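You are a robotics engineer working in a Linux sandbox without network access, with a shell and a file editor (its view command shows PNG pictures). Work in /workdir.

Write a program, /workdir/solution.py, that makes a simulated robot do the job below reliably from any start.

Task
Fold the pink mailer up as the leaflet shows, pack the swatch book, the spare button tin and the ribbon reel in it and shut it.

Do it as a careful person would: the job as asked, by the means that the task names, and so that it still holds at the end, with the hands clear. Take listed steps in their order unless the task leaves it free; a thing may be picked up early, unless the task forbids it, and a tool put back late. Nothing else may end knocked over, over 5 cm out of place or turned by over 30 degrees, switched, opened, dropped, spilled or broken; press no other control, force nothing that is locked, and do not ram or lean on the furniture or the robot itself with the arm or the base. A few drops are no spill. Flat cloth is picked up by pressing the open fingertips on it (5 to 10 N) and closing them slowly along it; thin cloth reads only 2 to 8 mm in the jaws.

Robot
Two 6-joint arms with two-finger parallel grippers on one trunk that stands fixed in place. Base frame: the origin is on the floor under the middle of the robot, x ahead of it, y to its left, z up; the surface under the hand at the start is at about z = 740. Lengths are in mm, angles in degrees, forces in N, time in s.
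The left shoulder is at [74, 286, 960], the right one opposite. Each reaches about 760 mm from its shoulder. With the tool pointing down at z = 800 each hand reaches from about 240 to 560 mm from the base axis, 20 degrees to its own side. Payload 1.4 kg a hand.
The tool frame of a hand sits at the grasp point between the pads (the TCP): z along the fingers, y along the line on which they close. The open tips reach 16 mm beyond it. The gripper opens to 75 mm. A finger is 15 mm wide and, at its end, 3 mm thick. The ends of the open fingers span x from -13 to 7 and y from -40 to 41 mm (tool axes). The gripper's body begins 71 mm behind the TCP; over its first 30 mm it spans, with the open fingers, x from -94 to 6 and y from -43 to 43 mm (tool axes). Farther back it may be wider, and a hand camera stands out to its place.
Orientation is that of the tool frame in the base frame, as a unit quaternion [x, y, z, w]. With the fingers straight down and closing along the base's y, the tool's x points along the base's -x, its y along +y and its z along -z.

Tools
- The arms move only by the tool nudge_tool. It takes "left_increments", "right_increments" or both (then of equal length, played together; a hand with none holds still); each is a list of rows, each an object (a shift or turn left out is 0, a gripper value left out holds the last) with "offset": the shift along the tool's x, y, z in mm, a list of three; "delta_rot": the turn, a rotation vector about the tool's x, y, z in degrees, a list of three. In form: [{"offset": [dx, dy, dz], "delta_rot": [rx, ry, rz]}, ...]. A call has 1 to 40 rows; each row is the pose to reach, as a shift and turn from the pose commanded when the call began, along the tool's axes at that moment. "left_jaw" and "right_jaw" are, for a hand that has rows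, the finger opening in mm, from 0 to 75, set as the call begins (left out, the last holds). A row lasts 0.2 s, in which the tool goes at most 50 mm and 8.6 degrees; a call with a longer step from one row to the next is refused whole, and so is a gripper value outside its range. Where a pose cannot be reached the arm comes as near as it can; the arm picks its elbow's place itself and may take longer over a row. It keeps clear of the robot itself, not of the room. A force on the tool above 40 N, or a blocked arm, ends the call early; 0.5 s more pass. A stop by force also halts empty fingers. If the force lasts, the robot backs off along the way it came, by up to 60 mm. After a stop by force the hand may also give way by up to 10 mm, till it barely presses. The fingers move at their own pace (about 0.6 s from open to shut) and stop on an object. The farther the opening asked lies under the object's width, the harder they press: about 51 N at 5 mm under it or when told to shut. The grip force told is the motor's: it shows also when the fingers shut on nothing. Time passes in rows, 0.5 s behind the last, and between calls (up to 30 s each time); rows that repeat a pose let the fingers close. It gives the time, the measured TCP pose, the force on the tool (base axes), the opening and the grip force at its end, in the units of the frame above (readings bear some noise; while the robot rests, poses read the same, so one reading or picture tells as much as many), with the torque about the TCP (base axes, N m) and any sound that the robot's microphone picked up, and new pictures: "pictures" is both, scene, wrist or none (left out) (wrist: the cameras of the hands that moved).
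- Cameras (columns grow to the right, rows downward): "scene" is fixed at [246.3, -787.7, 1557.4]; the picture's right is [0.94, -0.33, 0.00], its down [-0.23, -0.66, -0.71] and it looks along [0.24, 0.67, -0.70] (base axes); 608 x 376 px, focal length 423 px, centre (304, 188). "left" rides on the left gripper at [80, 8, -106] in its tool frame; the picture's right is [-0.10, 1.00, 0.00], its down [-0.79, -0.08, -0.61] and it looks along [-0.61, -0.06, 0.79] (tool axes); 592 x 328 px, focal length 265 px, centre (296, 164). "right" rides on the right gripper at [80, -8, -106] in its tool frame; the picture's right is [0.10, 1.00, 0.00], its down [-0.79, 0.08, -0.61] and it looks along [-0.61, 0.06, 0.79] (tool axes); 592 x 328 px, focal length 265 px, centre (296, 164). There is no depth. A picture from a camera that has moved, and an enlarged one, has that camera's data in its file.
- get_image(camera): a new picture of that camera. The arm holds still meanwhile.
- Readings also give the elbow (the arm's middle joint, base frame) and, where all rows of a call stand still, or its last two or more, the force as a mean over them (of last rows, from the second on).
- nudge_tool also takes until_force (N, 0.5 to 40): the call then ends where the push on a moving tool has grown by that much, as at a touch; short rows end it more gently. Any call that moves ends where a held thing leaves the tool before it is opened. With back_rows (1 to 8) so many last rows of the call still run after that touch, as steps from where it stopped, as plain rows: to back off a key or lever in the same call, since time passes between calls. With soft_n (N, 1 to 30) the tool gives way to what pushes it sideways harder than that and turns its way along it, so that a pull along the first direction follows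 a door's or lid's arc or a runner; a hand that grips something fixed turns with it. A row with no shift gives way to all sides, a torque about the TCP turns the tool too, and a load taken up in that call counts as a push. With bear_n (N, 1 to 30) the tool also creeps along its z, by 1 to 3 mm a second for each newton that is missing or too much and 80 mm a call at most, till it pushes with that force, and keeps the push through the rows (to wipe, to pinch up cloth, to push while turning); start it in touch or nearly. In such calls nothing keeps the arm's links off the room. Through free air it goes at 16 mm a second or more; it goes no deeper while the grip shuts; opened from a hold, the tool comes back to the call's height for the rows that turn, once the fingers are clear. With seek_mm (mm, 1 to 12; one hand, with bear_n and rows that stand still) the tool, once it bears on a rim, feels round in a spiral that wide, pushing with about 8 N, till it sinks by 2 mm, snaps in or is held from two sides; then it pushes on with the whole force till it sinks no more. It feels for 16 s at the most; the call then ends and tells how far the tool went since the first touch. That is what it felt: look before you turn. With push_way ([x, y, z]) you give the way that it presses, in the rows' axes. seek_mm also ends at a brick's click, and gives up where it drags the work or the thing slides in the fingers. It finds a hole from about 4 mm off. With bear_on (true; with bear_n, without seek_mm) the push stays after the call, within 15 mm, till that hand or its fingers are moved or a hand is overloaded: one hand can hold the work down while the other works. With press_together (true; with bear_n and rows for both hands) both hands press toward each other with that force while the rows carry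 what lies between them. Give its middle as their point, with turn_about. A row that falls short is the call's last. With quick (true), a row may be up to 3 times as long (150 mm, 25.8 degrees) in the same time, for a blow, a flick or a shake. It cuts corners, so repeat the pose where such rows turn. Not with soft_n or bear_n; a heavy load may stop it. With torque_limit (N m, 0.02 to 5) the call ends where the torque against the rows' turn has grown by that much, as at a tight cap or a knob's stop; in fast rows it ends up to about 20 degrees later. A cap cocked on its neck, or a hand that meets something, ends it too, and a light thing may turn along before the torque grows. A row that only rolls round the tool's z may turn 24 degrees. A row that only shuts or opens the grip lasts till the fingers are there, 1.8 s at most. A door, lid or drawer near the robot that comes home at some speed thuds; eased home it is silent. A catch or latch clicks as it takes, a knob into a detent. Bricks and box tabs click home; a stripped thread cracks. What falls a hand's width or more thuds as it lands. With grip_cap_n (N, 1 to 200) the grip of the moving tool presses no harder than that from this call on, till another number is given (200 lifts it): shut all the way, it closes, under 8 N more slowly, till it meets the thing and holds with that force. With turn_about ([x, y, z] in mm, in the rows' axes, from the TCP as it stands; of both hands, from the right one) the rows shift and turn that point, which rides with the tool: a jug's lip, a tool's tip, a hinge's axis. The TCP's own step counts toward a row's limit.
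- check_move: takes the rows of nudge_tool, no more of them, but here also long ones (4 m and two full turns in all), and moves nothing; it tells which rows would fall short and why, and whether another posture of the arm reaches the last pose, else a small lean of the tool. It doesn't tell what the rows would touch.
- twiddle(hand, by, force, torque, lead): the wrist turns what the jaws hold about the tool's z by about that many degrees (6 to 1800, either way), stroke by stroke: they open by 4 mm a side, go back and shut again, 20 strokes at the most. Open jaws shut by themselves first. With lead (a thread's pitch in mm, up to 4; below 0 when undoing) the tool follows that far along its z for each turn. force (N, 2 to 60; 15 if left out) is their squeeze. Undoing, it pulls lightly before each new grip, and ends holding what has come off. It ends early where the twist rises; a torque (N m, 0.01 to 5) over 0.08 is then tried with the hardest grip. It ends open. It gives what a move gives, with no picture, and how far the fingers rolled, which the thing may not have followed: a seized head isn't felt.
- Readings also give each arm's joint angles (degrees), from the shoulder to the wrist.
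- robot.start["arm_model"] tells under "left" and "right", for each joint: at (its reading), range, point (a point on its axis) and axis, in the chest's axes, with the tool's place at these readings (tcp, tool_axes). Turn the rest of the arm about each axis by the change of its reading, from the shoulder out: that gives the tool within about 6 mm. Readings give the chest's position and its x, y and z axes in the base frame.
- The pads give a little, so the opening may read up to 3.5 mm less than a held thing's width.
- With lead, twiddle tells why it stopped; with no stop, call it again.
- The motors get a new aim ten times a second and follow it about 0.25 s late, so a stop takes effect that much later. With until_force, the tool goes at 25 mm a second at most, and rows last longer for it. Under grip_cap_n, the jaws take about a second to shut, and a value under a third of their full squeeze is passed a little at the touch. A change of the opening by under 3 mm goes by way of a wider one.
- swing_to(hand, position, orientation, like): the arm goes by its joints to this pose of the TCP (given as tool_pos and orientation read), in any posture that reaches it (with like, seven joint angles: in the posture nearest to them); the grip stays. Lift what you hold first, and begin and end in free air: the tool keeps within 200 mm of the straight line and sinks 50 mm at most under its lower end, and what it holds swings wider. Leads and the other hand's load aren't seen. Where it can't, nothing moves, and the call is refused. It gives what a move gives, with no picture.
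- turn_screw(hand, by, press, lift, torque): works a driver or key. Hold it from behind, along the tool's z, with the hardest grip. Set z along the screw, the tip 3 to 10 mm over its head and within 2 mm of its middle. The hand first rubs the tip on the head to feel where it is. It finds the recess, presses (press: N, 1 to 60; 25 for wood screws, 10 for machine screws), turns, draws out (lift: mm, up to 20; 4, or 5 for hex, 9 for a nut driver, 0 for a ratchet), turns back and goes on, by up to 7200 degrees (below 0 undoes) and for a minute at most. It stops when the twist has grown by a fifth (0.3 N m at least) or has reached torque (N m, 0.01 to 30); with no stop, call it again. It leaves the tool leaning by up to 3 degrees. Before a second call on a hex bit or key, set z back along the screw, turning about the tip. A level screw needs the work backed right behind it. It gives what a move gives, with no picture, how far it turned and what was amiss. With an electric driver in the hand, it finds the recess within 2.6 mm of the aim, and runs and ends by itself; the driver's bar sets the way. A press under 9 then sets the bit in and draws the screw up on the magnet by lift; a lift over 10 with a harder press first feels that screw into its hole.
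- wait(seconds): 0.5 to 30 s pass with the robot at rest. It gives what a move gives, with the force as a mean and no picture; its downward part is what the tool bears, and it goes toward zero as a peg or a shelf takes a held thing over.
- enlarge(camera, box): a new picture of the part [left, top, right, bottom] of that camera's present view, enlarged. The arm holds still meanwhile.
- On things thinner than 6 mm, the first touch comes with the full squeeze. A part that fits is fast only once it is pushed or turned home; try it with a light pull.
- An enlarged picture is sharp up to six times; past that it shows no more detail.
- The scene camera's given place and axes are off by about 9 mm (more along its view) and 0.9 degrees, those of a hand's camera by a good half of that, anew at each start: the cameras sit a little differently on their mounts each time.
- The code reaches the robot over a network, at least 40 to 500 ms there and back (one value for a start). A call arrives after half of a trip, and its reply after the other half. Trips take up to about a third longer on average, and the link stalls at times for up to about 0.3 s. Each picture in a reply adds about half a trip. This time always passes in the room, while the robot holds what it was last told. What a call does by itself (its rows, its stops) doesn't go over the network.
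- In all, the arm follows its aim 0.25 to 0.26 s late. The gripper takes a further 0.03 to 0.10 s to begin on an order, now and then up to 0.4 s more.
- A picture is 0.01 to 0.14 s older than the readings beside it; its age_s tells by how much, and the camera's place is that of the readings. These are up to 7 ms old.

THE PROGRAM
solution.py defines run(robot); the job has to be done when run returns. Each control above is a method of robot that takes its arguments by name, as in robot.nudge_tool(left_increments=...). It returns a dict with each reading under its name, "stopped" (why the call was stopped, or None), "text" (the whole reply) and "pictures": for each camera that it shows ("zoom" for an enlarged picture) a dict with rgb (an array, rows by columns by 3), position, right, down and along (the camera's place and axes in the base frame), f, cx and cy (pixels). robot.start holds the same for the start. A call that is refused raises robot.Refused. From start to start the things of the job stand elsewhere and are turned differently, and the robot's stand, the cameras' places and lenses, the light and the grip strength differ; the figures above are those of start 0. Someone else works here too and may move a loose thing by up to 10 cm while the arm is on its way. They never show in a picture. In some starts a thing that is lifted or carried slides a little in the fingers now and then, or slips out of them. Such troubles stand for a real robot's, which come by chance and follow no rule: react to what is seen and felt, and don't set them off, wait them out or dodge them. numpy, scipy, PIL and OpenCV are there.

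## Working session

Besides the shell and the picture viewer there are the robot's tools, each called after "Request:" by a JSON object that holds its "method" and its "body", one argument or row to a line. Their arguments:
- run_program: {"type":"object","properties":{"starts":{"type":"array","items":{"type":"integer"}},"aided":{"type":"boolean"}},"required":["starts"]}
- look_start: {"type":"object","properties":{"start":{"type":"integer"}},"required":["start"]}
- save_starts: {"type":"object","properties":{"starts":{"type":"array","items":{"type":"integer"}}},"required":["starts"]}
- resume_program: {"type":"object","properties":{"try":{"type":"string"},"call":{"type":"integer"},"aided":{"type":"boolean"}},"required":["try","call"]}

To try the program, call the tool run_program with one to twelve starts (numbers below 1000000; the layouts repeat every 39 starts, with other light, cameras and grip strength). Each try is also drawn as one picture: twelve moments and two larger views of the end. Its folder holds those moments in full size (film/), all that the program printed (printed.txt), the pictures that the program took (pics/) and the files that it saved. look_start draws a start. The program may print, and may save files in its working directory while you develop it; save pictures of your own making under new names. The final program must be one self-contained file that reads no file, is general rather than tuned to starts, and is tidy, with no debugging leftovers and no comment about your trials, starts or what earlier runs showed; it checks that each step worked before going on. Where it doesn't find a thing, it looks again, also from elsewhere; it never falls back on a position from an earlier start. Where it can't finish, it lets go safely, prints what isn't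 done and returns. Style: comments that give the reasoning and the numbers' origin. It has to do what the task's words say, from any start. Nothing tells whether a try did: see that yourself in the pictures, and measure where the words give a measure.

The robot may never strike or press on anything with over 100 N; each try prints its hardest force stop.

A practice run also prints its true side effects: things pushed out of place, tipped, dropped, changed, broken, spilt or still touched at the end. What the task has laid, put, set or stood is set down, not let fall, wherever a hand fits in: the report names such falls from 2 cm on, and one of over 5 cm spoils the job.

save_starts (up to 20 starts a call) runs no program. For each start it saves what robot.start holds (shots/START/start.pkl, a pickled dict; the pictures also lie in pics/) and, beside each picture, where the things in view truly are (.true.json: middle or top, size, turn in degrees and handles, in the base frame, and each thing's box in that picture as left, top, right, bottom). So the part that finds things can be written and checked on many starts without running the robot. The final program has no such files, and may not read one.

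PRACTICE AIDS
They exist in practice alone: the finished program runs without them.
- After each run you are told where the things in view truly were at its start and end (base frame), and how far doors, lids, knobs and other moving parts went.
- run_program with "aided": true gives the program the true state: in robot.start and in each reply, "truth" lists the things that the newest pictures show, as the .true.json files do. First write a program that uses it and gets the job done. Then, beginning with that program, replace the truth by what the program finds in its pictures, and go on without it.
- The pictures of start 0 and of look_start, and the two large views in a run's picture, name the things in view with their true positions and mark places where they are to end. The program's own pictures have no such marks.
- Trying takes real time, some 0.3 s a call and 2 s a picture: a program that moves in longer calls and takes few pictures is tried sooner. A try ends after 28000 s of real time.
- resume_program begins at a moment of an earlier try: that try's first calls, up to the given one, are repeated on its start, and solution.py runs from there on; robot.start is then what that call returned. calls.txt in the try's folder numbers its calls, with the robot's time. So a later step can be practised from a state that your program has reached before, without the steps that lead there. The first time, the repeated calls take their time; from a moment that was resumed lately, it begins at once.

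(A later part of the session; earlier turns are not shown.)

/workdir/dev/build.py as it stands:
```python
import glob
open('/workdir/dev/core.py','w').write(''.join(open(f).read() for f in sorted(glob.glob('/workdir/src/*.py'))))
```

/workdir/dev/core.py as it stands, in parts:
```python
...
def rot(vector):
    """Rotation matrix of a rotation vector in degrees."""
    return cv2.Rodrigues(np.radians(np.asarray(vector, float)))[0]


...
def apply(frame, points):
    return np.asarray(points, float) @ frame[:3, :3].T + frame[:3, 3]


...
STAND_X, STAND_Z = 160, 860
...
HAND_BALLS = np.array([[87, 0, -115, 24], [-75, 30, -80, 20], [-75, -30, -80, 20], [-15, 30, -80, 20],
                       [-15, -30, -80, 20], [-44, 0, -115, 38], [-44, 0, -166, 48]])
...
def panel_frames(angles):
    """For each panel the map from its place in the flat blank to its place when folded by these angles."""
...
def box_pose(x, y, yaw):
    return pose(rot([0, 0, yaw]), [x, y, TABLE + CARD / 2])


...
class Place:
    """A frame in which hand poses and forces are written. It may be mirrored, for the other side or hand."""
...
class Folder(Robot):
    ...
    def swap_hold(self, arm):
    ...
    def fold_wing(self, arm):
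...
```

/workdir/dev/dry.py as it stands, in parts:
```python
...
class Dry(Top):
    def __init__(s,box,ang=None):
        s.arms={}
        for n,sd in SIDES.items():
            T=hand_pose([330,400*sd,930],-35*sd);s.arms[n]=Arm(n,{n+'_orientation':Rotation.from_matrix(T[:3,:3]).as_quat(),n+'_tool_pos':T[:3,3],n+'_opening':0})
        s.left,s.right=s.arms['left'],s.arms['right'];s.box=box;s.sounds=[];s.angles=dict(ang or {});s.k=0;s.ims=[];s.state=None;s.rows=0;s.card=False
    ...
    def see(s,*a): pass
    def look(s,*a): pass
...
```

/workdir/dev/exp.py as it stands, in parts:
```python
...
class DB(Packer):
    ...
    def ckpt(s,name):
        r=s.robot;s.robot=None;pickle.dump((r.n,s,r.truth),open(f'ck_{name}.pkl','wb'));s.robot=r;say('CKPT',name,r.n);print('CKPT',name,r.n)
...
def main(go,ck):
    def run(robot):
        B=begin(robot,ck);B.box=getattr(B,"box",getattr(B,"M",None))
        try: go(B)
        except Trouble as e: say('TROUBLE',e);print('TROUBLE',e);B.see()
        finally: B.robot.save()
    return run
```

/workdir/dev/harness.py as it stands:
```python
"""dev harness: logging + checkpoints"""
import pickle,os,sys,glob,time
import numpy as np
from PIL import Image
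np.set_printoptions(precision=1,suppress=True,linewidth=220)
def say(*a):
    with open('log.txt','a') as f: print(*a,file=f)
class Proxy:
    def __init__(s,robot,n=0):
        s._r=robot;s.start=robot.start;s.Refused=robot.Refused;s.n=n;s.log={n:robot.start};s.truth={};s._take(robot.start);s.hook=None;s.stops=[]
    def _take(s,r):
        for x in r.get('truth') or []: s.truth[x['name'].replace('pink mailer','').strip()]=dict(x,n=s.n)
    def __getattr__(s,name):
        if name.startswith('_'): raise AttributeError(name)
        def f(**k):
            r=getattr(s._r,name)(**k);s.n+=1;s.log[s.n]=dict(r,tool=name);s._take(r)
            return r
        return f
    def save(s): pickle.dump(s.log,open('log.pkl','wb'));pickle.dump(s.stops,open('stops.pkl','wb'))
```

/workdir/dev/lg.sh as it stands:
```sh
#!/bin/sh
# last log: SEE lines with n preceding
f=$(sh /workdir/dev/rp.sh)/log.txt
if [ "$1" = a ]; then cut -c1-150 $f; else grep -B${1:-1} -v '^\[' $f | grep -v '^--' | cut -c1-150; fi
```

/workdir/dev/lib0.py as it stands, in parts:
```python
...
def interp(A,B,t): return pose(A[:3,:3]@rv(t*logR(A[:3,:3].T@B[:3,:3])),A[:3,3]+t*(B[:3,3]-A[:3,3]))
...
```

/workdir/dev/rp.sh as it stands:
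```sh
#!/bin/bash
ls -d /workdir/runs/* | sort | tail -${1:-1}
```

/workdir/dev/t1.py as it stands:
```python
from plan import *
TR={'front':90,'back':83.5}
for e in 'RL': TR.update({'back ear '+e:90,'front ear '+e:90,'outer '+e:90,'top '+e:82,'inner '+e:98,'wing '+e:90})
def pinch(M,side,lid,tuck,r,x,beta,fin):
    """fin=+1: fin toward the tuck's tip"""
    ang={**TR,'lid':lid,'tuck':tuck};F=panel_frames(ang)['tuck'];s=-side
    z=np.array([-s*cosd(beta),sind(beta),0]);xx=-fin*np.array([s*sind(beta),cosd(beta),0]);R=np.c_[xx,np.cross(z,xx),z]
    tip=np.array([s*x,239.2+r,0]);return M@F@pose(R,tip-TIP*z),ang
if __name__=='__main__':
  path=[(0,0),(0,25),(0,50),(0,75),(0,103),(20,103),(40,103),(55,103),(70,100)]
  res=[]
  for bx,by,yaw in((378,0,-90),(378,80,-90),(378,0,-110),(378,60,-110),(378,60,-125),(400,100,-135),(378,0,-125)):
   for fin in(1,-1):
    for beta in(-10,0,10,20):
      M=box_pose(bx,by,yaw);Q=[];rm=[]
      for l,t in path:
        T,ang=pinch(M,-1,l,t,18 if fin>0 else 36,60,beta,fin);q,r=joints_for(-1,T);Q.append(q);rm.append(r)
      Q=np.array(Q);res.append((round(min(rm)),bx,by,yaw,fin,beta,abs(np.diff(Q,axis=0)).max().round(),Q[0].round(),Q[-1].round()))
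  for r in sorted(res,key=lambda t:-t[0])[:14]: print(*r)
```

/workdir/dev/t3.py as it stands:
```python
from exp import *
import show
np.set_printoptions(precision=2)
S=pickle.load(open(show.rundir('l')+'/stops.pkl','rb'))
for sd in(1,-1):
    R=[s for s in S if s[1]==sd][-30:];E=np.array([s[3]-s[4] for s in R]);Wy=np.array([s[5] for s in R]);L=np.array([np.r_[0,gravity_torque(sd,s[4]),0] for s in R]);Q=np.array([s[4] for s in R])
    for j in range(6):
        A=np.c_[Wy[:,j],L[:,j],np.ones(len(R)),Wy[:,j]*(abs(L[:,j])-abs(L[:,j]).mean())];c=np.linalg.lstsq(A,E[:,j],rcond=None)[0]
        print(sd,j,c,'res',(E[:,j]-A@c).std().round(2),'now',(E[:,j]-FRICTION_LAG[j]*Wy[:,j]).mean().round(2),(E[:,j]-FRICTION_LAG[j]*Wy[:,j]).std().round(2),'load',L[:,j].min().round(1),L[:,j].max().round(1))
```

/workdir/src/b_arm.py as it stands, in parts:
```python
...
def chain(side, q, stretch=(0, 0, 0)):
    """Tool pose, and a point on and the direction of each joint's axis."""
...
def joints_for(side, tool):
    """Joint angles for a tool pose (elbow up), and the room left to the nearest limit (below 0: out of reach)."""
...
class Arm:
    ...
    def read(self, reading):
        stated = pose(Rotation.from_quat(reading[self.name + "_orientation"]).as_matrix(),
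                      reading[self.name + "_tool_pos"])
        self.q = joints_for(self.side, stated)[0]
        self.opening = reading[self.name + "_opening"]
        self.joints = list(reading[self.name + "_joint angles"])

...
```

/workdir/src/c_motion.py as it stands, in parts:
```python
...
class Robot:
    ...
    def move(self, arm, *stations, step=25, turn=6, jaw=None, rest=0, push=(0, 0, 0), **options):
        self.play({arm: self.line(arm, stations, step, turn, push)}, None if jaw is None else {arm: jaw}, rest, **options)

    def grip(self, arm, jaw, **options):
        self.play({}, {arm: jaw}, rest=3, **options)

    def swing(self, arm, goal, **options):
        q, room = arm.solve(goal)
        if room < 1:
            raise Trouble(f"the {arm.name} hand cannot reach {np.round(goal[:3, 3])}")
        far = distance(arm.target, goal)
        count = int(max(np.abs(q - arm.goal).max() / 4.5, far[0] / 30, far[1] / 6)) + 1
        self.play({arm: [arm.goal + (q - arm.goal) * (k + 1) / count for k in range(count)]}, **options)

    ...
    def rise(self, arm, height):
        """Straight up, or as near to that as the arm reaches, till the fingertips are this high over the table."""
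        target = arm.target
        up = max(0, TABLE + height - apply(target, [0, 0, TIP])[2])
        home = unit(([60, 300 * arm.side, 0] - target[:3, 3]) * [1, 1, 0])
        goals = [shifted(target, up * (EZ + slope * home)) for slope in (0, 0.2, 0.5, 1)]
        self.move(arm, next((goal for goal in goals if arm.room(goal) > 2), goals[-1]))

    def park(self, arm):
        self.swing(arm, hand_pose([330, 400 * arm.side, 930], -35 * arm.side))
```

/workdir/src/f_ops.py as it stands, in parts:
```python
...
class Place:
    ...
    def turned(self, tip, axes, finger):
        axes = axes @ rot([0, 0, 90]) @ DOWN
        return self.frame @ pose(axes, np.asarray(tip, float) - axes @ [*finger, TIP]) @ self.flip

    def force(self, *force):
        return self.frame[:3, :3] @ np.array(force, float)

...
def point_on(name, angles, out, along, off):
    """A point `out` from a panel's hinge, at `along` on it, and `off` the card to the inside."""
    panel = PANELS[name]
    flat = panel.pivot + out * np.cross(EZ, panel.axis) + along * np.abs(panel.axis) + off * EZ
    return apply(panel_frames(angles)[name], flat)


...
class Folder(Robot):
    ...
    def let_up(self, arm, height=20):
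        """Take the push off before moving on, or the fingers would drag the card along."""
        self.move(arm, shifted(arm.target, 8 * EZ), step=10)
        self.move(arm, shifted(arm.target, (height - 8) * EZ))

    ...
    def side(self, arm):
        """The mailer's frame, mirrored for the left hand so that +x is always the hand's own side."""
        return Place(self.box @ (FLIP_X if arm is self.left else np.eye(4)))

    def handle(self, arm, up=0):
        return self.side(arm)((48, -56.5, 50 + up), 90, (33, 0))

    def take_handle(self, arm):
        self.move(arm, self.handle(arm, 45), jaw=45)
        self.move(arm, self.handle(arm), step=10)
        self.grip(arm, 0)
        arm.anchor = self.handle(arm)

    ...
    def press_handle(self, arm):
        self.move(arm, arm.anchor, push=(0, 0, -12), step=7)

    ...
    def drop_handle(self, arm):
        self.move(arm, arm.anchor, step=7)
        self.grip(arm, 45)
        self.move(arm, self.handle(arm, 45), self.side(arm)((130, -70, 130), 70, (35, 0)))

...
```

View /workdir/dev/a.png

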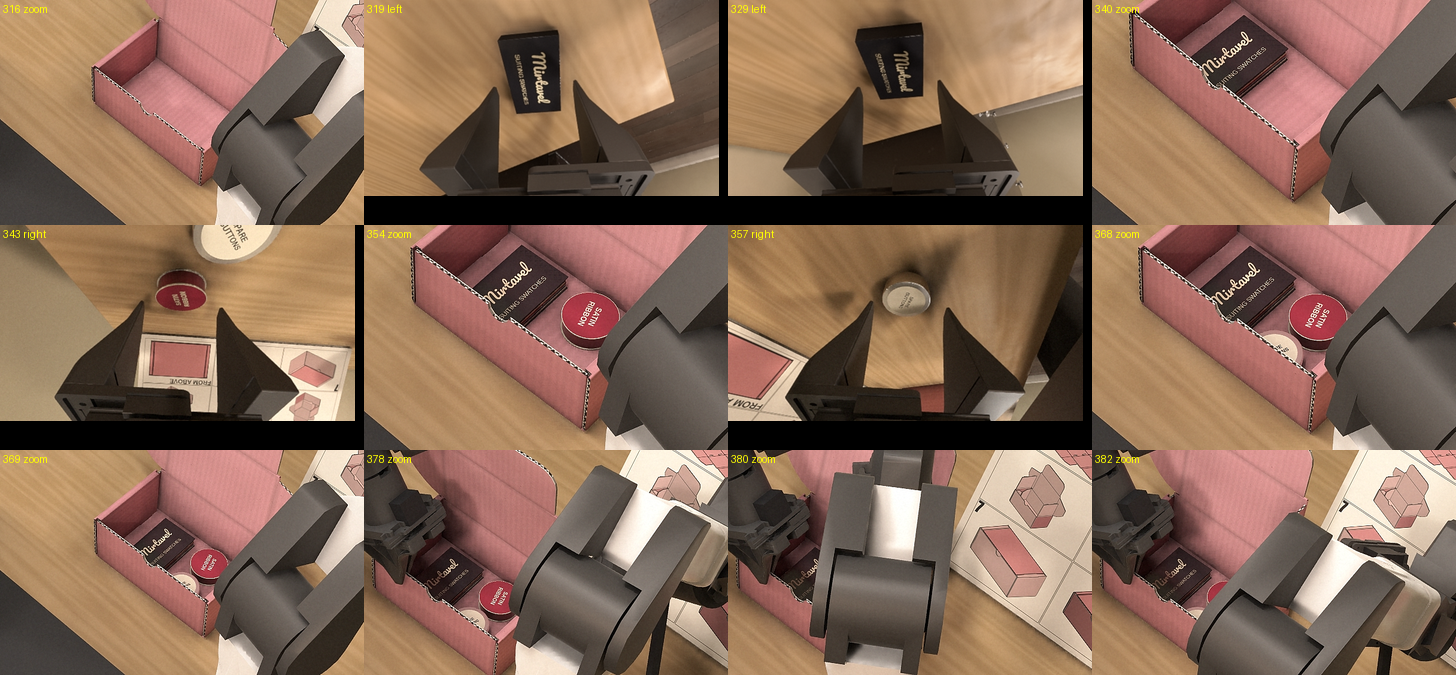

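```bash
cd /workdir; cat >> src/f_ops.py <<'E'

    def fold_tuck(self, arm):
        at = self.side(arm)

        def hand(angle, out=30, force=0):
            angles = {"back": 83.5, "tuck": angle}
            return (at.turned(point_on("tuck", angles, out, 25 + (out - 30) * 0.7, 0),
                              rot([angle - 6.5, 0, 0]) @ rot([0, 35, 0]) @ rot([0, 0, 90]), (0, 0)),
                    at.force(0, force, 0))

        self.move(arm, at((170, 30, 230), 90, (40, 0)), hand(0, 85), jaw=45)
        self.move(arm, hand(0), step=10)
        self.grip(arm, 0)
        self.see((0, 50, 150), 200)
        self.move(arm, hand(20, 30, 2), hand(40, 30, 2), turn=4)
        self.see((0, 50, 150), 200)
        self.move(arm, *(hand(angle, 30, 1.3) for angle in (60, 80, 100)), turn=4)
        self.see((0, 50, 150), 200)
        self.move(arm, hand(75), hand(50))
        self.grip(arm, 30)
        self.move(arm, hand(50, 90))
        self.see((0, 50, 150), 200)

    def shut_lid(self, arm):
        other = self.left if arm is self.right else self.right
        at = self.side(arm)
        self.move(other, self.side(other)((100, 0, 110), 0, (35, 0)), jaw=0)
        self.move(other, self.side(other)((90.5, 0, 82), 0, (35, 0)))
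        self.move(other, self.side(other)((90.5, 0, 74.6), 0, (35, 0)), step=5, push=(0, 0, -12))

        def fork(lid, up=0, jaw=50, lean=None, down=0):
            angles = {"back": 83.5, "lid": lid}
            axes = rot([lid - 18 if lean is None else lean, 0, 0])
            tip = point_on("lid", angles, 91, 15, -1.4) + up * axes[:, 2]
            return at.turned(tip, axes @ rot([0, 0, 90]), (0, jaw / 2)), (0, 0, -down)

        self.move(arm, fork(0, 75), jaw=50)
        self.move(arm, fork(0, 20), fork(0), step=7)
        self.see((0, 0, 120), 200)
        self.move(arm, *(fork(lid, down=2) for lid in (10, 20, 30)), turn=3)
        self.see((0, 0, 120), 200)
        self.move(arm, *(fork(lid, down=2) for lid in (40, 50, 55)), turn=3)
        self.see((0, 0, 120), 200)
        self.move(arm, *(fork(lid, down=2) for lid in (62, 69)), turn=2)
        self.see((0, 0, 120), 200)
        self.move(arm, fork(70, 0, 75, 45, 2), jaw=75, step=5)
        self.see((0, 0, 120), 200)
        self.move(arm, fork(80, 0, 75, 38, 3), fork(90, 0, 75, 32, 4), fork(99, 0, 75, 30, 8), step=5)
        self.see((0, 0, 120), 200)
        self.move(arm, fork(90, 0, 75, 30), fork(90, 60, 75, 30), step=10)
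        self.let_up(other, 40)
        self.see((0, 0, 120), 200)
E
python3 dev/build.py; sed -i "s/n+'_opening':0}/n+'_opening':0,n+'_joint angles':[0]*7}/" dev/dry.py; cat > dev/t2.py <<'E'
from dry import *
from t1 import TR
for P in((376,0,-90),(345,40,-90),(350,60,-70)):
    print(P)
    D=Dry(box_pose(*P),{**TR});
    D.move(D.right,D.side(D.right)((110,-70,130),90,(33,0)));D.take_handle(D.right);D.card=True;D.only=('outer R','top R','outer L','top L','back','wing L','wing R','lid')
    D.move(D.left,D.side(D.left)((160, 0, 140), 45, (52, -22)))
    D.fold_tuck(D.left);D.drop_handle(D.right);D.only=('outer R','top R','outer L','top L','front');D.shut_lid(D.left)
E
cd dev; python3 t2.py
```

```text
(376, 0, -90)
fold_tuck:810 l room -11@[-63.  87. 266.] q[ 22.  52.  20.  99.  55. -64.]
fold_tuck:811 l room 0@[-51.  85. 248.] q[ 23.  46.  36.  88.  56. -62.]
fold_tuck:816 l room -16@[-25.  47. 180.] q[  48.   41.  150. -104.  102.  -93.]
fold_tuck:818 l room -3@[-25.  48. 183.] q[ 47.  32. 151. -91. 102. -88.]
shut_lid:836 l room -545@[-15. 123. 226.] q[ 34.  67.  14. 114.  80. -58.]
shut_lid:837 l room -412@[-15. 106. 174.] q[ 34.  71.  14. 110.  80. -57.]
shut_lid:839 l room -199@[-15.  85. 160.] q[ 38.  70.  14. 103.  85. -53.]
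(345, 40, -90)
fold_tuck:810 l room 2@[-63.  87. 266.] q[ 18.  33.  55.  86.  55. -68.]
fold_tuck:811 l room 8@[-51.  85. 248.] q[ 20.  31.  61.  80.  55. -66.]
fold_tuck:816 l room -28@[-25.  47. 180.] q[  46.   42.  161. -116.  101.  -93.]
fold_tuck:818 l room -13@[-25.  48. 183.] q[  46.   30.  163. -101.  101.  -88.]
shut_lid:836 l room -373@[-15. 123. 226.] q[ 32.  65.  14. 116.  81. -59.]
shut_lid:837 l room -235@[-15. 106. 174.] q[ 33.  69.  14. 112.  80. -58.]
shut_lid:839 l room -21@[-26.  76. 151.] q[ 35.  69.  14. 108.  83. -56.]
(350, 60, -70)
<module>:7 l room 2@[-160.    0.  140.] q[ -6. -30. 162.   6.  48. -14.]
fold_tuck:816 l room -27@[-25.  47. 180.] q[  55.   42.  159. -115.  130.  -94.]
fold_tuck:818 l room -10@[-25.  48. 183.] q[ 55.  30. 161. -98. 129. -87.]
shut_lid:836 l room -237@[-15. 123. 226.] q[ 24.  64.  14. 116.  78. -48.]
shut_lid:837 l room -101@[-15. 106. 174.] q[ 25.  68.  14. 111.  77. -46.]
shut_lid:839 l room -6@[-18.  90. 156.] q[ 28.  56.  39.  94.  80. -43.]
```

```bash
cd /workdir/dev; cat > t2.py <<'E'
from dry import *
from t1 import TR
import itertools
D=Dry(box_pose(376,0,-90),TR)
def room(arm,T):
    q,r=joints_for(arm.side,T)
    if r<0: return r
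    b=apply(T,HAND_BALLS[:,:3]);at=chain(arm.side,q)[1];b=np.r_[b,[at[3]]];R=np.r_[HAND_BALLS[:,3],45]
    g=(np.hypot(np.maximum(b[:,0]-STAND_X,0),np.maximum(b[:,2]-STAND_Z,0))-R).min()/2
    l=(np.maximum((510-b[:,0])*.85+(b[:,2]-740)*.53,b[:,1]+20)-R).min()
    return min(r,g,l)
def pinch(M,beta,cam,top=95):
    at=Place(M);return [at.turned(point_on('tuck',{'back':83.5,'tuck':a},o,np.sign(beta)*25+(o-30)*np.tan(np.radians(beta)),0),rot([a-6.5,0,0])@rot([0,beta,0])@rot([0,0,cam]),(0,0)) for a,o in((0,75),(0,30),(50,30),(top,30))]
def fork(M,cam,lx):
    at=Place(M);out=[]
    for lid,up,lean in((0,60,-18),(0,0,-18),(35,0,17),(70,0,52),(99,0,30)):
        ax=rot([lean,0,0])@rot([0,lx,0]);out.append(at.turned(point_on('lid',{'back':83.5,'lid':lid},91,0,-1.4)+up*ax[:,2],ax@rot([0,0,cam]),(0,25*np.sign(cam))))
    return out
res=[]
for x,y,yaw in itertools.product((320,350,380),(-40,0,60,120,180),(-130,-110,-90,-70,-50,-30,-10)):
    M=box_pose(x,y,yaw)
    f=max((round(min(room(a,T) for T in fork(M,c,lx))),a.name[0],c,lx) for a in D.arms.values() for c in(90,-90) for lx in(0,-20,20))
    if f[0]<0: continue
    p=max((round(min(room(a,T) for T in pinch(M,b,c))),a.name[0],b,c) for a in D.arms.values() for c in(90,-90) for b in(-55,-35,-15,15,35,55))
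    res.append((min(f[0],p[0]),x,y,yaw,f,p))
for r in sorted(res,reverse=True)[:16]: print(*r)
M=box_pose(378,0,-90);print(sorted(((round(min(room(a,T) for T in pinch(M,b,c))),a.name[0],b,c) for a in D.arms.values() for c in(90,-90) for b in(-65,-55,-35,-15,15,35,55,65)))[-4:])
E
time python3 t2.py
```

```text
14 350 -40 -50 (18, 'l', -90, -20) (14, 'l', -35, -90)
13 350 60 -130 (17, 'r', 90, 20) (13, 'r', 35, 90)
11 380 -40 -50 (11, 'l', -90, -20) (15, 'l', -35, -90)
10 320 120 -130 (10, 'r', 90, 20) (10, 'r', 55, 90)
9 380 60 -130 (9, 'r', 90, 20) (17, 'r', 35, 90)
9 380 0 -50 (12, 'l', -90, -20) (9, 'l', -35, -90)
9 380 0 -130 (12, 'r', 90, 20) (9, 'r', 35, 90)
9 350 120 -130 (9, 'r', 90, 20) (12, 'r', 55, 90)
9 320 60 -130 (18, 'r', 90, 20) (9, 'r', 35, 90)
9 320 -40 -50 (18, 'l', -90, -20) (9, 'l', -35, -90)
8 350 0 -50 (18, 'l', -90, -20) (8, 'l', -35, -90)
8 350 0 -130 (18, 'r', 90, 20) (8, 'r', 35, 90)
8 320 0 -50 (18, 'l', -90, -20) (8, 'l', -35, -90)
8 320 0 -130 (18, 'r', 90, 20) (8, 'r', 35, 90)
7 380 120 -50 (8, 'l', -90, -20) (7, 'l', -15, -90)
7 350 120 -50 (12, 'l', -90, -20) (7, 'l', -15, -90)
[(-1, 'l', -65, 90), (-1, 'l', -55, 90), (-1, 'r', 55, -90), (-1, 'r', 65, -90)]
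real	0m3.380s
user	0m3.537s
sys	0m0.032s
```

```bash
cd /workdir; python3 - <<'E'
s=open('src/f_ops.py').read()
s=s.replace("""            axes = rot([lid - 18 if lean is None else lean, 0, 0])
            tip = point_on("lid", angles, 91, 15, -1.4) + up * axes[:, 2]
""","""            axes = rot([lid - 18 if lean is None else lean, 0, 0]) @ rot([0, 20, 0])
            tip = point_on("lid", angles, 92, 0, -1.4) + up * axes[:, 2]
""").replace("fork(0, 75), jaw=50","fork(0, 65), jaw=50").replace("hand(0, 85), jaw=45","hand(0, 78), jaw=45")
s=s.replace("""    def fold_tuck(self, arm):""","""    def slide_to(self, arm, *places):
        for place in places:
            self.box = box_pose(*place)
            self.move(arm, self.handle(arm, 1), step=15, turn=4)
        arm.anchor = self.handle(arm)
        self.press_handle(arm)
        self.look()

    def fold_tuck(self, arm):""")
open('src/f_ops.py','w').write(s)
E
python3 dev/build.py; cat > dev/t2.py <<'E'
from dry import *
from t1 import TR
D=Dry(box_pose(378,0,-90),{**TR});
D.move(D.right,D.side(D.right)((110,-70,130),90,(33,0)));D.take_handle(D.right);D.card=True;D.only=('outer R','top R','outer L','top L','back','wing L','wing R','lid')
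D.move(D.left,D.side(D.left)((160, 0, 140), 45, (52, -22)));D.move(D.left,D.side(D.left)((200, 50, 220), 45, (35, 0)))
D.slide_to(D.right,(360,-40,-50))
D.fold_tuck(D.left);D.drop_handle(D.right);D.only=('outer R','top R','outer L','top L','front');D.shut_lid(D.left)
E
cd dev; python3 t2.py
```

```text
slide_to:804 r room 8@[ 48. -56.  51.] q[  23.   32.  106.   53.   59. -110.]
press_handle:748 r room 8@[ 48. -56.  50.] q[  23.   32.  106.   53.   59. -110.]
fold_tuck:824 l room -5@[-25.  47. 180.] q[  68.   49.  125.  -93.  163. -101.]
drop_handle:780 r room 8@[ 48. -56.  50.] q[  23.   32.  106.   53.   59. -110.]
drop_handle:782 r room 7@[130. -70. 130.] q[  10.   35.   82.   81.   60. -105.]
shut_lid:834 r room -1@[100.   0. 110.] q[ 16.  62.  45.  89.  58. -29.]
shut_lid:835 r room 3@[95. -0. 96.] q[ 16.  61.  49.  85.  58. -28.]
shut_lid:836 r room 8@[90.  0. 75.] q[ 17.  61.  54.  80.  58. -28.]
let_up:483 r room 6@[90.  0. 83.] q[ 17.  61.  53.  82.  58. -28.]
let_up:484 r room 0@[ 90.   0. 115.] q[ 17.  60.  48.  88.  58. -28.]
```

```bash
cd /workdir; python3 - <<'E'
s=open('src/f_ops.py').read()
s=s.replace("for angle in (60, 80, 100)), turn=4)","for angle in (60, 80, 96)), turn=4)")
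s=s.replace("""self.side(other)((100, 0, 110), 0, (35, 0))""","""self.side(other)((100, -10, 110), 0, (28, -15))""").replace("""((90.5, 0, 82), 0, (35, 0))""","""((90.5, -5, 82), 0, (28, -15))""").replace("""((90.5, 0, 74.6), 0, (35, 0))""","""((90.5, -5, 74.6), 0, (28, -15))""")
open('src/f_ops.py','w').write(s)
E
python3 dev/build.py; cd dev; for p in 360,-40,-50 360,-60,-50 370,-50,-55 365,-60,-55; do echo $p; sed "s/(360,-40,-50)/($p)/" t2.py > t3.py; python3 t3.py; done
```

```text
360,-40,-50
slide_to:804 r room 8@[ 48. -56.  51.] q[  23.   32.  106.   53.   59. -110.]
press_handle:748 r room 8@[ 48. -56.  50.] q[  23.   32.  106.   53.   59. -110.]
drop_handle:780 r room 8@[ 48. -56.  50.] q[  23.   32.  106.   53.   59. -110.]
drop_handle:782 r room 7@[130. -70. 130.] q[  10.   35.   82.   81.   60. -105.]
360,-60,-50
slide_to:804 r room 5@[ 48. -56.  51.] q[  20.   31.  107.   54.   59. -113.]
press_handle:748 r room 5@[ 48. -56.  50.] q[  20.   32.  107.   54.   59. -113.]
drop_handle:780 r room 5@[ 48. -56.  50.] q[  20.   32.  107.   54.   59. -113.]
drop_handle:782 r room 5@[ 48. -57.  72.] q[  20.   29.  105.   58.   59. -113.]
shut_lid:834 r room 7@[126. -63. 128.] q[  8.  36.  82.  81.  60. -99.]
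370,-50,-55
shut_lid:844 l room 2@[-22. 119. 214.] q[ 26.  52.  32.  86.  65. -23.]
365,-60,-55
shut_lid:844 l room 3@[-22. 119. 214.] q[ 28.  52.  33.  85.  65. -22.]
```

```bash
cd /workdir
cat > solution.py <<'E'
import sys
sys.path.insert(0,'/workdir/dev')
from exp import *
def go(B):
    right=B.right;left=B.left
    B.swing(left,B.side(left)((130,-70,130),90,(33,0)));B.take_handle(left);B.press_handle(left)
    B.swing(right,B.side(right)((220,-20,150),45,(45,0)))
    B.fold_wing(right);B.swap_hold(right);B.fold_wing(left)
    B.move(left,B.side(left)((200,50,220),45,(35,0)))
    B.slide_to(right,(360,-40,-50));B.ckpt('wings')
    B.fold_tuck(left);B.drop_handle(right);B.look();B.ckpt('tuck')
    B.shut_lid(left)
    B.park(left);B.park(right);B.see((0,0,50),150)
run=main(go,(61,'packed'))
E
```

```text
(no output)
```

Request:
{"method": "resume_program", "body": {
  "try": "061_start16",
  "call": 369,
  "aided": true
}}

```text
start 16: the program ran to its end; ended at 879 s after 72 calls; force stops 0; side effects: none; picture: runs/062_start16/film.png
truly, at the start (base frame, mm): pink mailer middle [399.0, 109.0, 741.0], turned -14.0 degrees; swatch book middle [300.0, 452.0, 748.0], turned 52.0 degrees; pink mailer inside top [400.0, 113.0, 743.0], turned -14.0 degrees; spare button tin middle [408.0, -145.0, 748.0], turned -2.0 degrees; ribbon reel middle [335.0, -71.0, 748.0], turned -163.0 degrees; pink mailer left front ear middle [264.0, 49.0, 741.0], turned to -0.0 degrees (shut 90.0, open 0.0); pink mailer front wall middle [376.0, 19.0, 741.0], turned to 0.0 degrees (shut 90.0, open 0.0); pink mailer left back ear middle [309.0, 226.0, 741.0], turned to 0.0 degrees (shut 90.0, open 0.0); pink mailer left lid wing middle [338.0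, 314.0, 741.0], turned to 0.0 degrees (shut 90.0, open 0.0); pink mailer left outer wall middle [273.0, 141.0, 741.0], turned to -0.0 degrees (shut 90.0, open 0.0); pink mailer left wall top middle [234.0, 151.0, 741.0], turned to 0.0 degrees (shut 90.0, open 0.0); pink mailer back wall middle [421.0, 200.0, 741.0], turned to -0.0 degrees (shut 90.0, open 0.0); pink mailer left inner wall middle [196.0, 161.0, 741.0], turned to 0.0 degrees (shut 90.0, open 0.0); pink mailer lid middle [444.0, 288.0, 741.0], turned to -0.0 degrees (shut 90.0, open 0.0); pink mailer right front ear middle [488.0, -8.0, 741.0], turned to -0.0 degrees (shut 90.0, open 0.0); pink mailer tuck flap middle [465.0, 373.0, 741.0], turned to -0.0 degrees (shut 90.0, open 0.0)
truly, at the end (base frame, mm): pink mailer middle [420.0, 230.0, 741.0], turned -56.0 degrees; swatch book middle [401.0, 260.0, 751.0], turned 34.0 degrees; ribbon reel middle [457.0, 217.0, 751.0], turned -129.0 degrees; pink mailer left lid wing middle [387.0, 312.0, 863.0], turned to 80.3 degrees (shut 90.0, open 0.0); pink mailer left wall top middle [370.0, 305.0, 815.0], turned to 82.9 degrees (shut 90.0, open 0.0); pink mailer tuck flap middle [427.0, 235.0, 944.0], turned to 37.2 degrees (shut 90.0, open 0.0); pink mailer left outer wall middle [368.0, 308.0, 778.0], turned to 89.7 degrees (shut 90.0, open 0.0); pink mailer left inner wall middle [372.0, 302.0, 779.0], turned to 96.5 degrees (shut 90.0, open 0.0); pink mailer lid middle [457.0, 255.0, 868.0], turned to 10.3 degrees (shut 90.0, open 0.0); pink mailer back wall middle [466.0, 261.0, 778.0], turned to 91.0 degrees (shut 90.0, open 0.0); pink mailer front wall middle [373.0, 199.0, 778.0], turned to 90.7 degrees (shut 90.0, open 0.0); pink mailer right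 lid wing middle [479.0, 173.0, 863.0], turned to 93.3 degrees (shut 90.0, open 0.0); pink mailer right wall top middle [470.0, 155.0, 815.0], turned to 80.4 degrees (shut 90.0, open 0.0); leaflet middle [608.0, -271.0, 873.0], turned -91.0 degrees; pink mailer right inner wall middle [468.0, 158.0, 780.0], turned to 98.9 degrees (shut 90.0, open 0.0); pink mailer right back ear middle [495.0, 172.0, 776.0], turned to 89.5 degrees (shut 90.0, open 0.0)
truly, parts that move: pink mailer left front ear turns from 90 (shut) to 0 (open) degrees: -0 at the start, -0 to 89.5 on the way, 89.5 at the end; pink mailer front wall turns from 90 (shut) to 0 (open) degrees: 0 at the start, 0 to 91 on the way, 90.7 at the end; pink mailer left back ear turns from 90 (shut) to 0 (open) degrees: 0 at the start, 0 to 89.6 on the way, 89.5 at the end; pink mailer left lid wing turns from 90 (shut) to 0 (open) degrees: 0 at the start, 0 to 172 on the way, 80.3 at the end; pink mailer left outer wall turns from 90 (shut) to 0 (open) degrees: -0 at the start, -0 to 89.7 on the way, 89.7 at the end; pink mailer left wall top turns from 90 (shut) to 0 (open) degrees: 0 at the start, 0 to 82.9 on the way, 82.9 at the end; pink mailer back wall turns from 90 (shut) to 0 (open) degrees: -0 at the start, -0 to 91.1 on the way, 91 at the end; pink mailer left inner wall turns from 90 (shut) to 0 (open) degrees: 0 at the start, 0 to 96.5 on the way, 96.5 at the end
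CKPT wings 402
CKPT tuck 418
```

```bash
cd /workdir; sh dev/lg.sh 1 | tail -n +8; python3 dev/show.py -s .5 -c 5 l 390-470
```

```text
   SEE 391: box 376 -7 742 -89.0 0
[393] l -124,25,130 off 2,-8,-2 F 1.1,-1.2,0.3 o0 
   SEE 394: box 376 -7 742 -89.0 0 Lwing=36
[395] l -37,69,135 off -8,6,1 F 1.2,1.7,-0.5 o0 
   SEE 396: box 376 -7 741 -90.0 0 Lwing=172
[397] l -160,-0,140 off 0,-0,0 F 0.6,0.4,-0.2 o0 
   SEE 398: box 376 -7 742 -90.0 0 Lwing=93
[401] r 48,-60,49 off -0,-1,-1 F -0.1,0.4,-11.5 o2 
   SEE 402: box 353 -41 742 -50.0 0 front=91 lid=-1
CKPT wings 402
[405] l -27,81,210 off -2,0,-1 F -0.4,0.0,0.5 o2 
   SEE 406: box 353 -41 742 -50.0 0 lid=0 tuck=0
[407] l -27,61,207 off -2,0,0 F -0.8,1.8,2.1 o2 
   SEE 408: box 354 -41 742 -51.0 0 lid=3 tuck=35
[409] l -26,49,182 off -1,2,1 F 0.0,1.1,1.7 o2 
   SEE 410: box 354 -41 741 -50.0 0 lid=2 tuck=94
[413] l -67,17,245 off -0,2,-1 F -0.4,-0.4,0.8 o30 
   SEE 414: box 354 -41 742 -50.0 0 lid=1 tuck=48
[417] r 131,-68,131 off 1,2,1 F -0.6,-0.1,-0.8 o45 
   SEE 418: box 354 -41 741 -50.0 0
CKPT tuck 418
[423] l -1,99,161 off -1,-2,5 F 0.5,0.3,-1.4 o50 
   SEE 424: box 354 -41 741 -50.0 0 lid=-16 tuck=32
[425] l -5,57,154 off -5,3,-9 F -0.5,-0.6,1.1 o50 
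   SEE 426: box 354 -41 741 -50.0 0 lid=2 tuck=52 RbackE=91
[427] l -4,21,148 off -4,4,-1 F -0.1,-0.7,-1.5 o50 
   SEE 428: box 354 -41 741 -50.0 0 lid=14 tuck=57
[429] l -4,5,138 off -4,5,2 F 1.1,-0.5,-2.4 o50 
   SEE 430: box 354 -41 741 -50.0 0 back=91 lid=28
[431] l -2,7,136 off -2,-3,-5 F 0.2,0.3,-1.7 o75 
   SEE 432: box 354 -41 741 -50.0 0 lid=19 tuck=58
[433] l -1,4,87 off 0,-2,-1 F -0.4,0.1,-8.4 o75 
   SEE 434: box 354 -41 741 -50.0 0 lid=30 tuck=88
[437] r 92,-6,113 off 2,1,-1 F -0.0,0.5,-0.1 o0 
   SEE 438: box 353 -41 742 -50.0 0 lid=22 tuck=48 RbackE=90
[440] r 259,-246,189 off -2,1,0 F 0.1,-0.0,-0.7 o0 
   SEE 441: box 420 230 741 -56.0 0 Lwing=80 lid=10 tuck=37 Rwing=93
['391 zoom', '394 zoom', '396 zoom', '398 zoom', '402 zoom', '406 zoom', '408 zoom', '410 zoom', '414 zoom', '418 zoom', '424 zoom', '426 zoom', '428 zoom', '430 zoom', '432 zoom', '434 zoom', '438 zoom', '441 zoom']
```

View /workdir/dev/a.png

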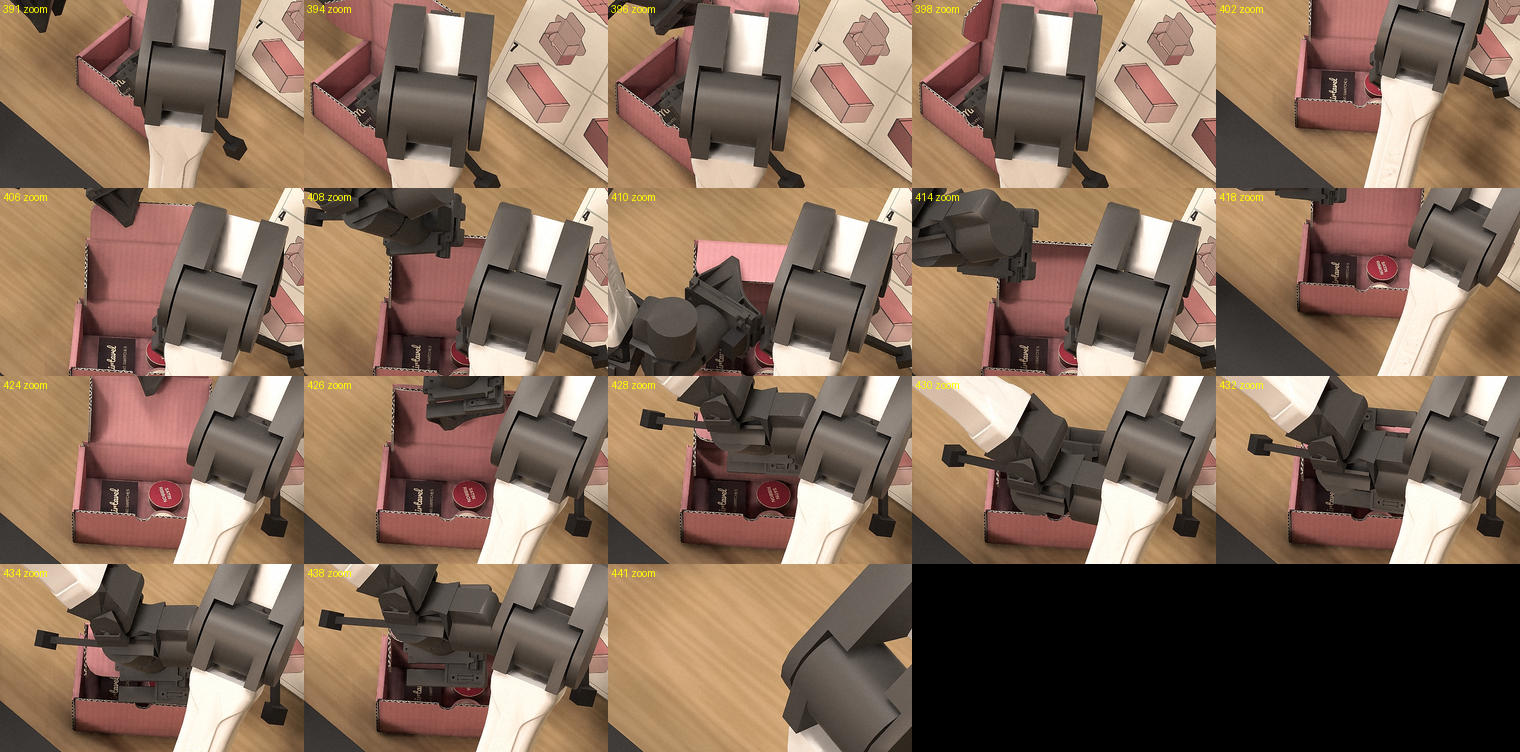

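```bash
cd /workdir; sed -i 's/axes @ rot(\[0, 0, 90\]), (0, jaw \/ 2)), (0, 0, -down)/axes @ rot([0, 0, 90]), (0, -jaw \/ 2)), (0, 0, -down)/' src/f_ops.py; python3 dev/build.py; (cd dev; python3 t2.py | grep shut)
cat > solution.py <<'E'
import sys
sys.path.insert(0,'/workdir/dev')
from exp import *
def go(B):
    right=B.right;left=B.left
    B.shut_lid(left)
    B.rise(left,150);B.park(left);B.park(right);B.see((0,0,50),150)
run=main(go,(62,'tuck'))
E
```

```text
shut_lid:855 l room 2@[  0. -60.  51.] q[ 68.  47.  83.  37. 124.   9.]
```

Request:
{"method": "resume_program", "body": {
  "try": "062_start16",
  "call": 418,
  "aided": true
}}

```text
start 16: the program ran to its end; ended at 883 s after 27 calls; force stops 0; side effects: none; picture: runs/063_start16/film.png
truly, at the start (base frame, mm): pink mailer middle [399.0, 109.0, 741.0], turned -14.0 degrees; swatch book middle [300.0, 452.0, 748.0], turned 52.0 degrees; pink mailer inside top [400.0, 113.0, 743.0], turned -14.0 degrees; spare button tin middle [408.0, -145.0, 748.0], turned -2.0 degrees; ribbon reel middle [335.0, -71.0, 748.0], turned -163.0 degrees; pink mailer left front ear middle [264.0, 49.0, 741.0], turned to -0.0 degrees (shut 90.0, open 0.0); pink mailer front wall middle [376.0, 19.0, 741.0], turned to 0.0 degrees (shut 90.0, open 0.0); pink mailer left back ear middle [309.0, 226.0, 741.0], turned to 0.0 degrees (shut 90.0, open 0.0); pink mailer left lid wing middle [338.0, 314.0, 741.0], turned to 0.0 degrees (shut 90.0, open 0.0); pink mailer left outer wall middle [273.0, 141.0, 741.0], turned to -0.0 degrees (shut 90.0, open 0.0); pink mailer left wall top middle [234.0, 151.0, 741.0], turned to 0.0 degrees (shut 90.0, open 0.0); pink mailer back wall middle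 [421.0, 200.0, 741.0], turned to -0.0 degrees (shut 90.0, open 0.0); pink mailer left inner wall middle [196.0, 161.0, 741.0], turned to 0.0 degrees (shut 90.0, open 0.0); pink mailer lid middle [444.0, 288.0, 741.0], turned to -0.0 degrees (shut 90.0, open 0.0); pink mailer right front ear middle [488.0, -8.0, 741.0], turned to -0.0 degrees (shut 90.0, open 0.0); pink mailer tuck flap middle [465.0, 373.0, 741.0], turned to -0.0 degrees (shut 90.0, open 0.0)
truly, at the end (base frame, mm): pink mailer middle [442.0, 84.0, 741.0], turned -93.0 degrees; swatch book middle [444.0, 118.0, 751.0], turned -3.0 degrees; pink mailer inside top [446.0, 84.0, 743.0], turned -93.0 degrees; spare button tin middle [413.0, 56.0, 751.0], turned -20.0 degrees; ribbon reel middle [464.0, 51.0, 751.0], turned -166.0 degrees; pink mailer left lid wing middle [451.0, 164.0, 848.0], turned to 92.9 degrees (shut 90.0, open 0.0); pink mailer left wall top middle [448.0, 174.0, 815.0], turned to 82.9 degrees (shut 90.0, open 0.0); pink mailer left outer wall middle [448.0, 177.0, 778.0], turned to 89.7 degrees (shut 90.0, open 0.0); pink mailer left inner wall middle [448.0, 170.0, 779.0], turned to 96.5 degrees (shut 90.0, open 0.0); leaflet middle [608.0, -271.0, 873.0], turned -91.0 degrees; pink mailer tuck flap middle [409.0, 86.0, 909.0], turned to 58.5 degrees (shut 90.0, open 0.0); pink mailer lid middle [470.0, 82.0, 862.0], turned to 29.5 degrees (shut 90.0, open 0.0); pink mailer front wall middle [386.0, 88.0, 778.0], turned to 90.5 degrees (shut 90.0, open 0.0); pink mailer back wall middle [498.0, 81.0, 778.0], turned to 91.0 degrees (shut 90.0, open 0.0); pink mailer right lid wing middle [442.0, 4.0, 848.0], turned to 93.2 degrees (shut 90.0, open 0.0); pink mailer right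 wall top middle [437.0, -6.0, 815.0], turned to 80.5 degrees (shut 90.0, open 0.0)
truly, parts that move: pink mailer left front ear turns from 90 (shut) to 0 (open) degrees: -0 at the start, -0 to 89.5 on the way, 89.5 at the end; pink mailer front wall turns from 90 (shut) to 0 (open) degrees: 0 at the start, 0 to 91 on the way, 90.5 at the end; pink mailer left back ear turns from 90 (shut) to 0 (open) degrees: 0 at the start, 0 to 0 on the way, 0 at the end; pink mailer left lid wing turns from 90 (shut) to 0 (open) degrees: 0 at the start, 0 to 172 on the way, 92.9 at the end; pink mailer left outer wall turns from 90 (shut) to 0 (open) degrees: -0 at the start, -0 to 89.7 on the way, 89.7 at the end; pink mailer left wall top turns from 90 (shut) to 0 (open) degrees: 0 at the start, 0 to 82.9 on the way, 82.9 at the end; pink mailer back wall turns from 90 (shut) to 0 (open) degrees: -0 at the start, -0 to 91.1 on the way, 91 at the end; pink mailer left inner wall turns from 90 (shut) to 0 (open) degrees: 0 at the start, 0 to 96.5 on the way, 96.5 at the end
```

```bash
cd /workdir; sh dev/lg.sh 1 ; python3 dev/show.py -s .6 -c 4 l
```

```text
[423] l -9,52,180 off -9,-1,9 F 2.0,-0.4,-3.3 o50 
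   SEE 424: box 354 -41 741 -50.0 0 lid=6 tuck=86
[425] l -6,3,155 off -6,-2,2 F 1.0,0.9,-3.0 o50 
   SEE 426: box 354 -41 741 -50.0 0 back=91 lid=22 tuck=107
[427] l -3,-24,121 off -3,-1,1 F 0.5,0.7,-2.0 o50 
   SEE 428: box 354 -41 741 -50.0 0 lid=45 tuck=111
[429] l -3,-34,97 off -3,-2,-0 F 1.2,1.1,-2.3 o50 
   SEE 430: box 354 -41 741 -50.0 0 lid=60 tuck=109
[431] l -2,-43,87 off -2,1,-2 F -0.2,0.2,-3.0 o75 
   SEE 432: box 354 -41 741 -50.0 0 front=90 lid=62 tuck=64
[433] l -3,-40,86 off -2,19,35 F 2.9,1.2,-22.3 o75 
   SEE 434: box 354 -41 741 -50.0 0 lid=67 tuck=59
[440] r 90,-8,112 off 0,-1,-2 F 0.2,0.2,-0.1 o0 
   SEE 441: box 344 -43 742 -46.0 0 lid=56 tuck=55 Rwing=93
[444] r 261,-246,186 off 0,2,-2 F -0.1,0.1,1.4 o0 
   SEE 445: box 442 84 741 -93.0 0 lid=30 tuck=58
['424 zoom', '426 zoom', '428 zoom', '430 zoom', '432 zoom', '434 zoom', '441 zoom', '445 zoom']
```

View /workdir/dev/a.png

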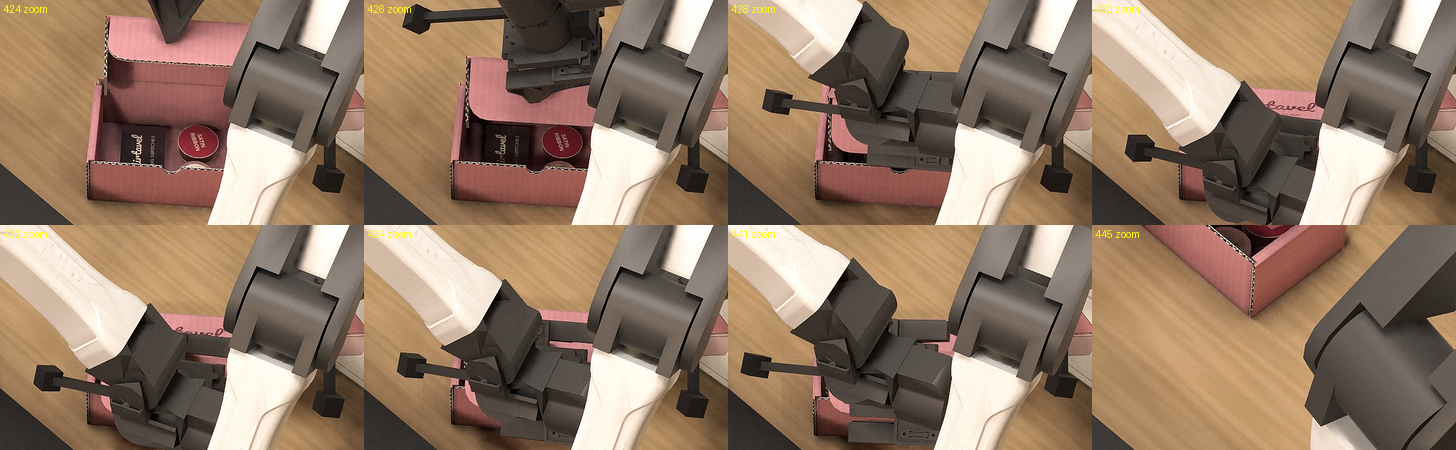

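```bash
cd /workdir; python3 - <<'E'
s=open('src/f_ops.py').read()
i=s.index("        def fork(lid, up=0")
s=s[:i]+'''        def fork(rise, up=0, along=0, across=0, lean=None):
            back = np.interp(rise, [75, 96.5], [91, 83.5])
            angles = {"back": back, "lid": 180 - back - rise}
            axes = rot([82 - rise if lean is None else lean, 0, 0]) @ rot([0, 20, 0])
            tip = point_on("lid", angles, 85, 0, -1.4) + up * axes[:, 2]
            return (at.turned(tip, axes @ rot([0, 0, 90]), (0, -22)),
                    at.force(*panel_frames(angles)["lid"][:3, :3] @ [0, -along, across]))

        self.move(arm, fork(96.5, 75), jaw=44)
        self.move(arm, fork(96.5, 45), fork(92, 15, 2.5), fork(85, 0, 3.3), step=7)
        self.see((0, 0, 120), 200)
        self.move(arm, *(fork(rise, 0, 3, 2.5) for rise in (75, 65)), turn=3)
        self.see((0, 0, 120), 200)
        self.move(arm, *(fork(rise, 0, 2.5, 1.5) for rise in (55, 45, 38)), turn=3)
        self.see((0, 0, 120), 200)
        self.move(arm, *(fork(rise, 0, 2.5, 1.5) for rise in (32, 27)), turn=2)
        self.see((0, 0, 120), 200)
        self.move(arm, fork(23, 0, 1, 2, 42), fork(17, 0, 0, 2.5, 28), step=5, turn=3)
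        self.see((0, 0, 120), 200)
        self.move(arm, fork(8, 0, 0, 3, 20), fork(-2, 0, 0, 7, 15), step=5)
        self.see((0, 0, 120), 200)
        self.move(arm, fork(3, 0, 0, 0, 15), fork(3, 60, 0, 0, 15), step=10)
        self.let_up(other, 40)
        self.see((0, 0, 120), 200)
'''
open('src/f_ops.py','w').write(s)
E
python3 dev/build.py; (cd dev; python3 t2.py | grep -E "shut|let_up")
```

```text
(no output)
```

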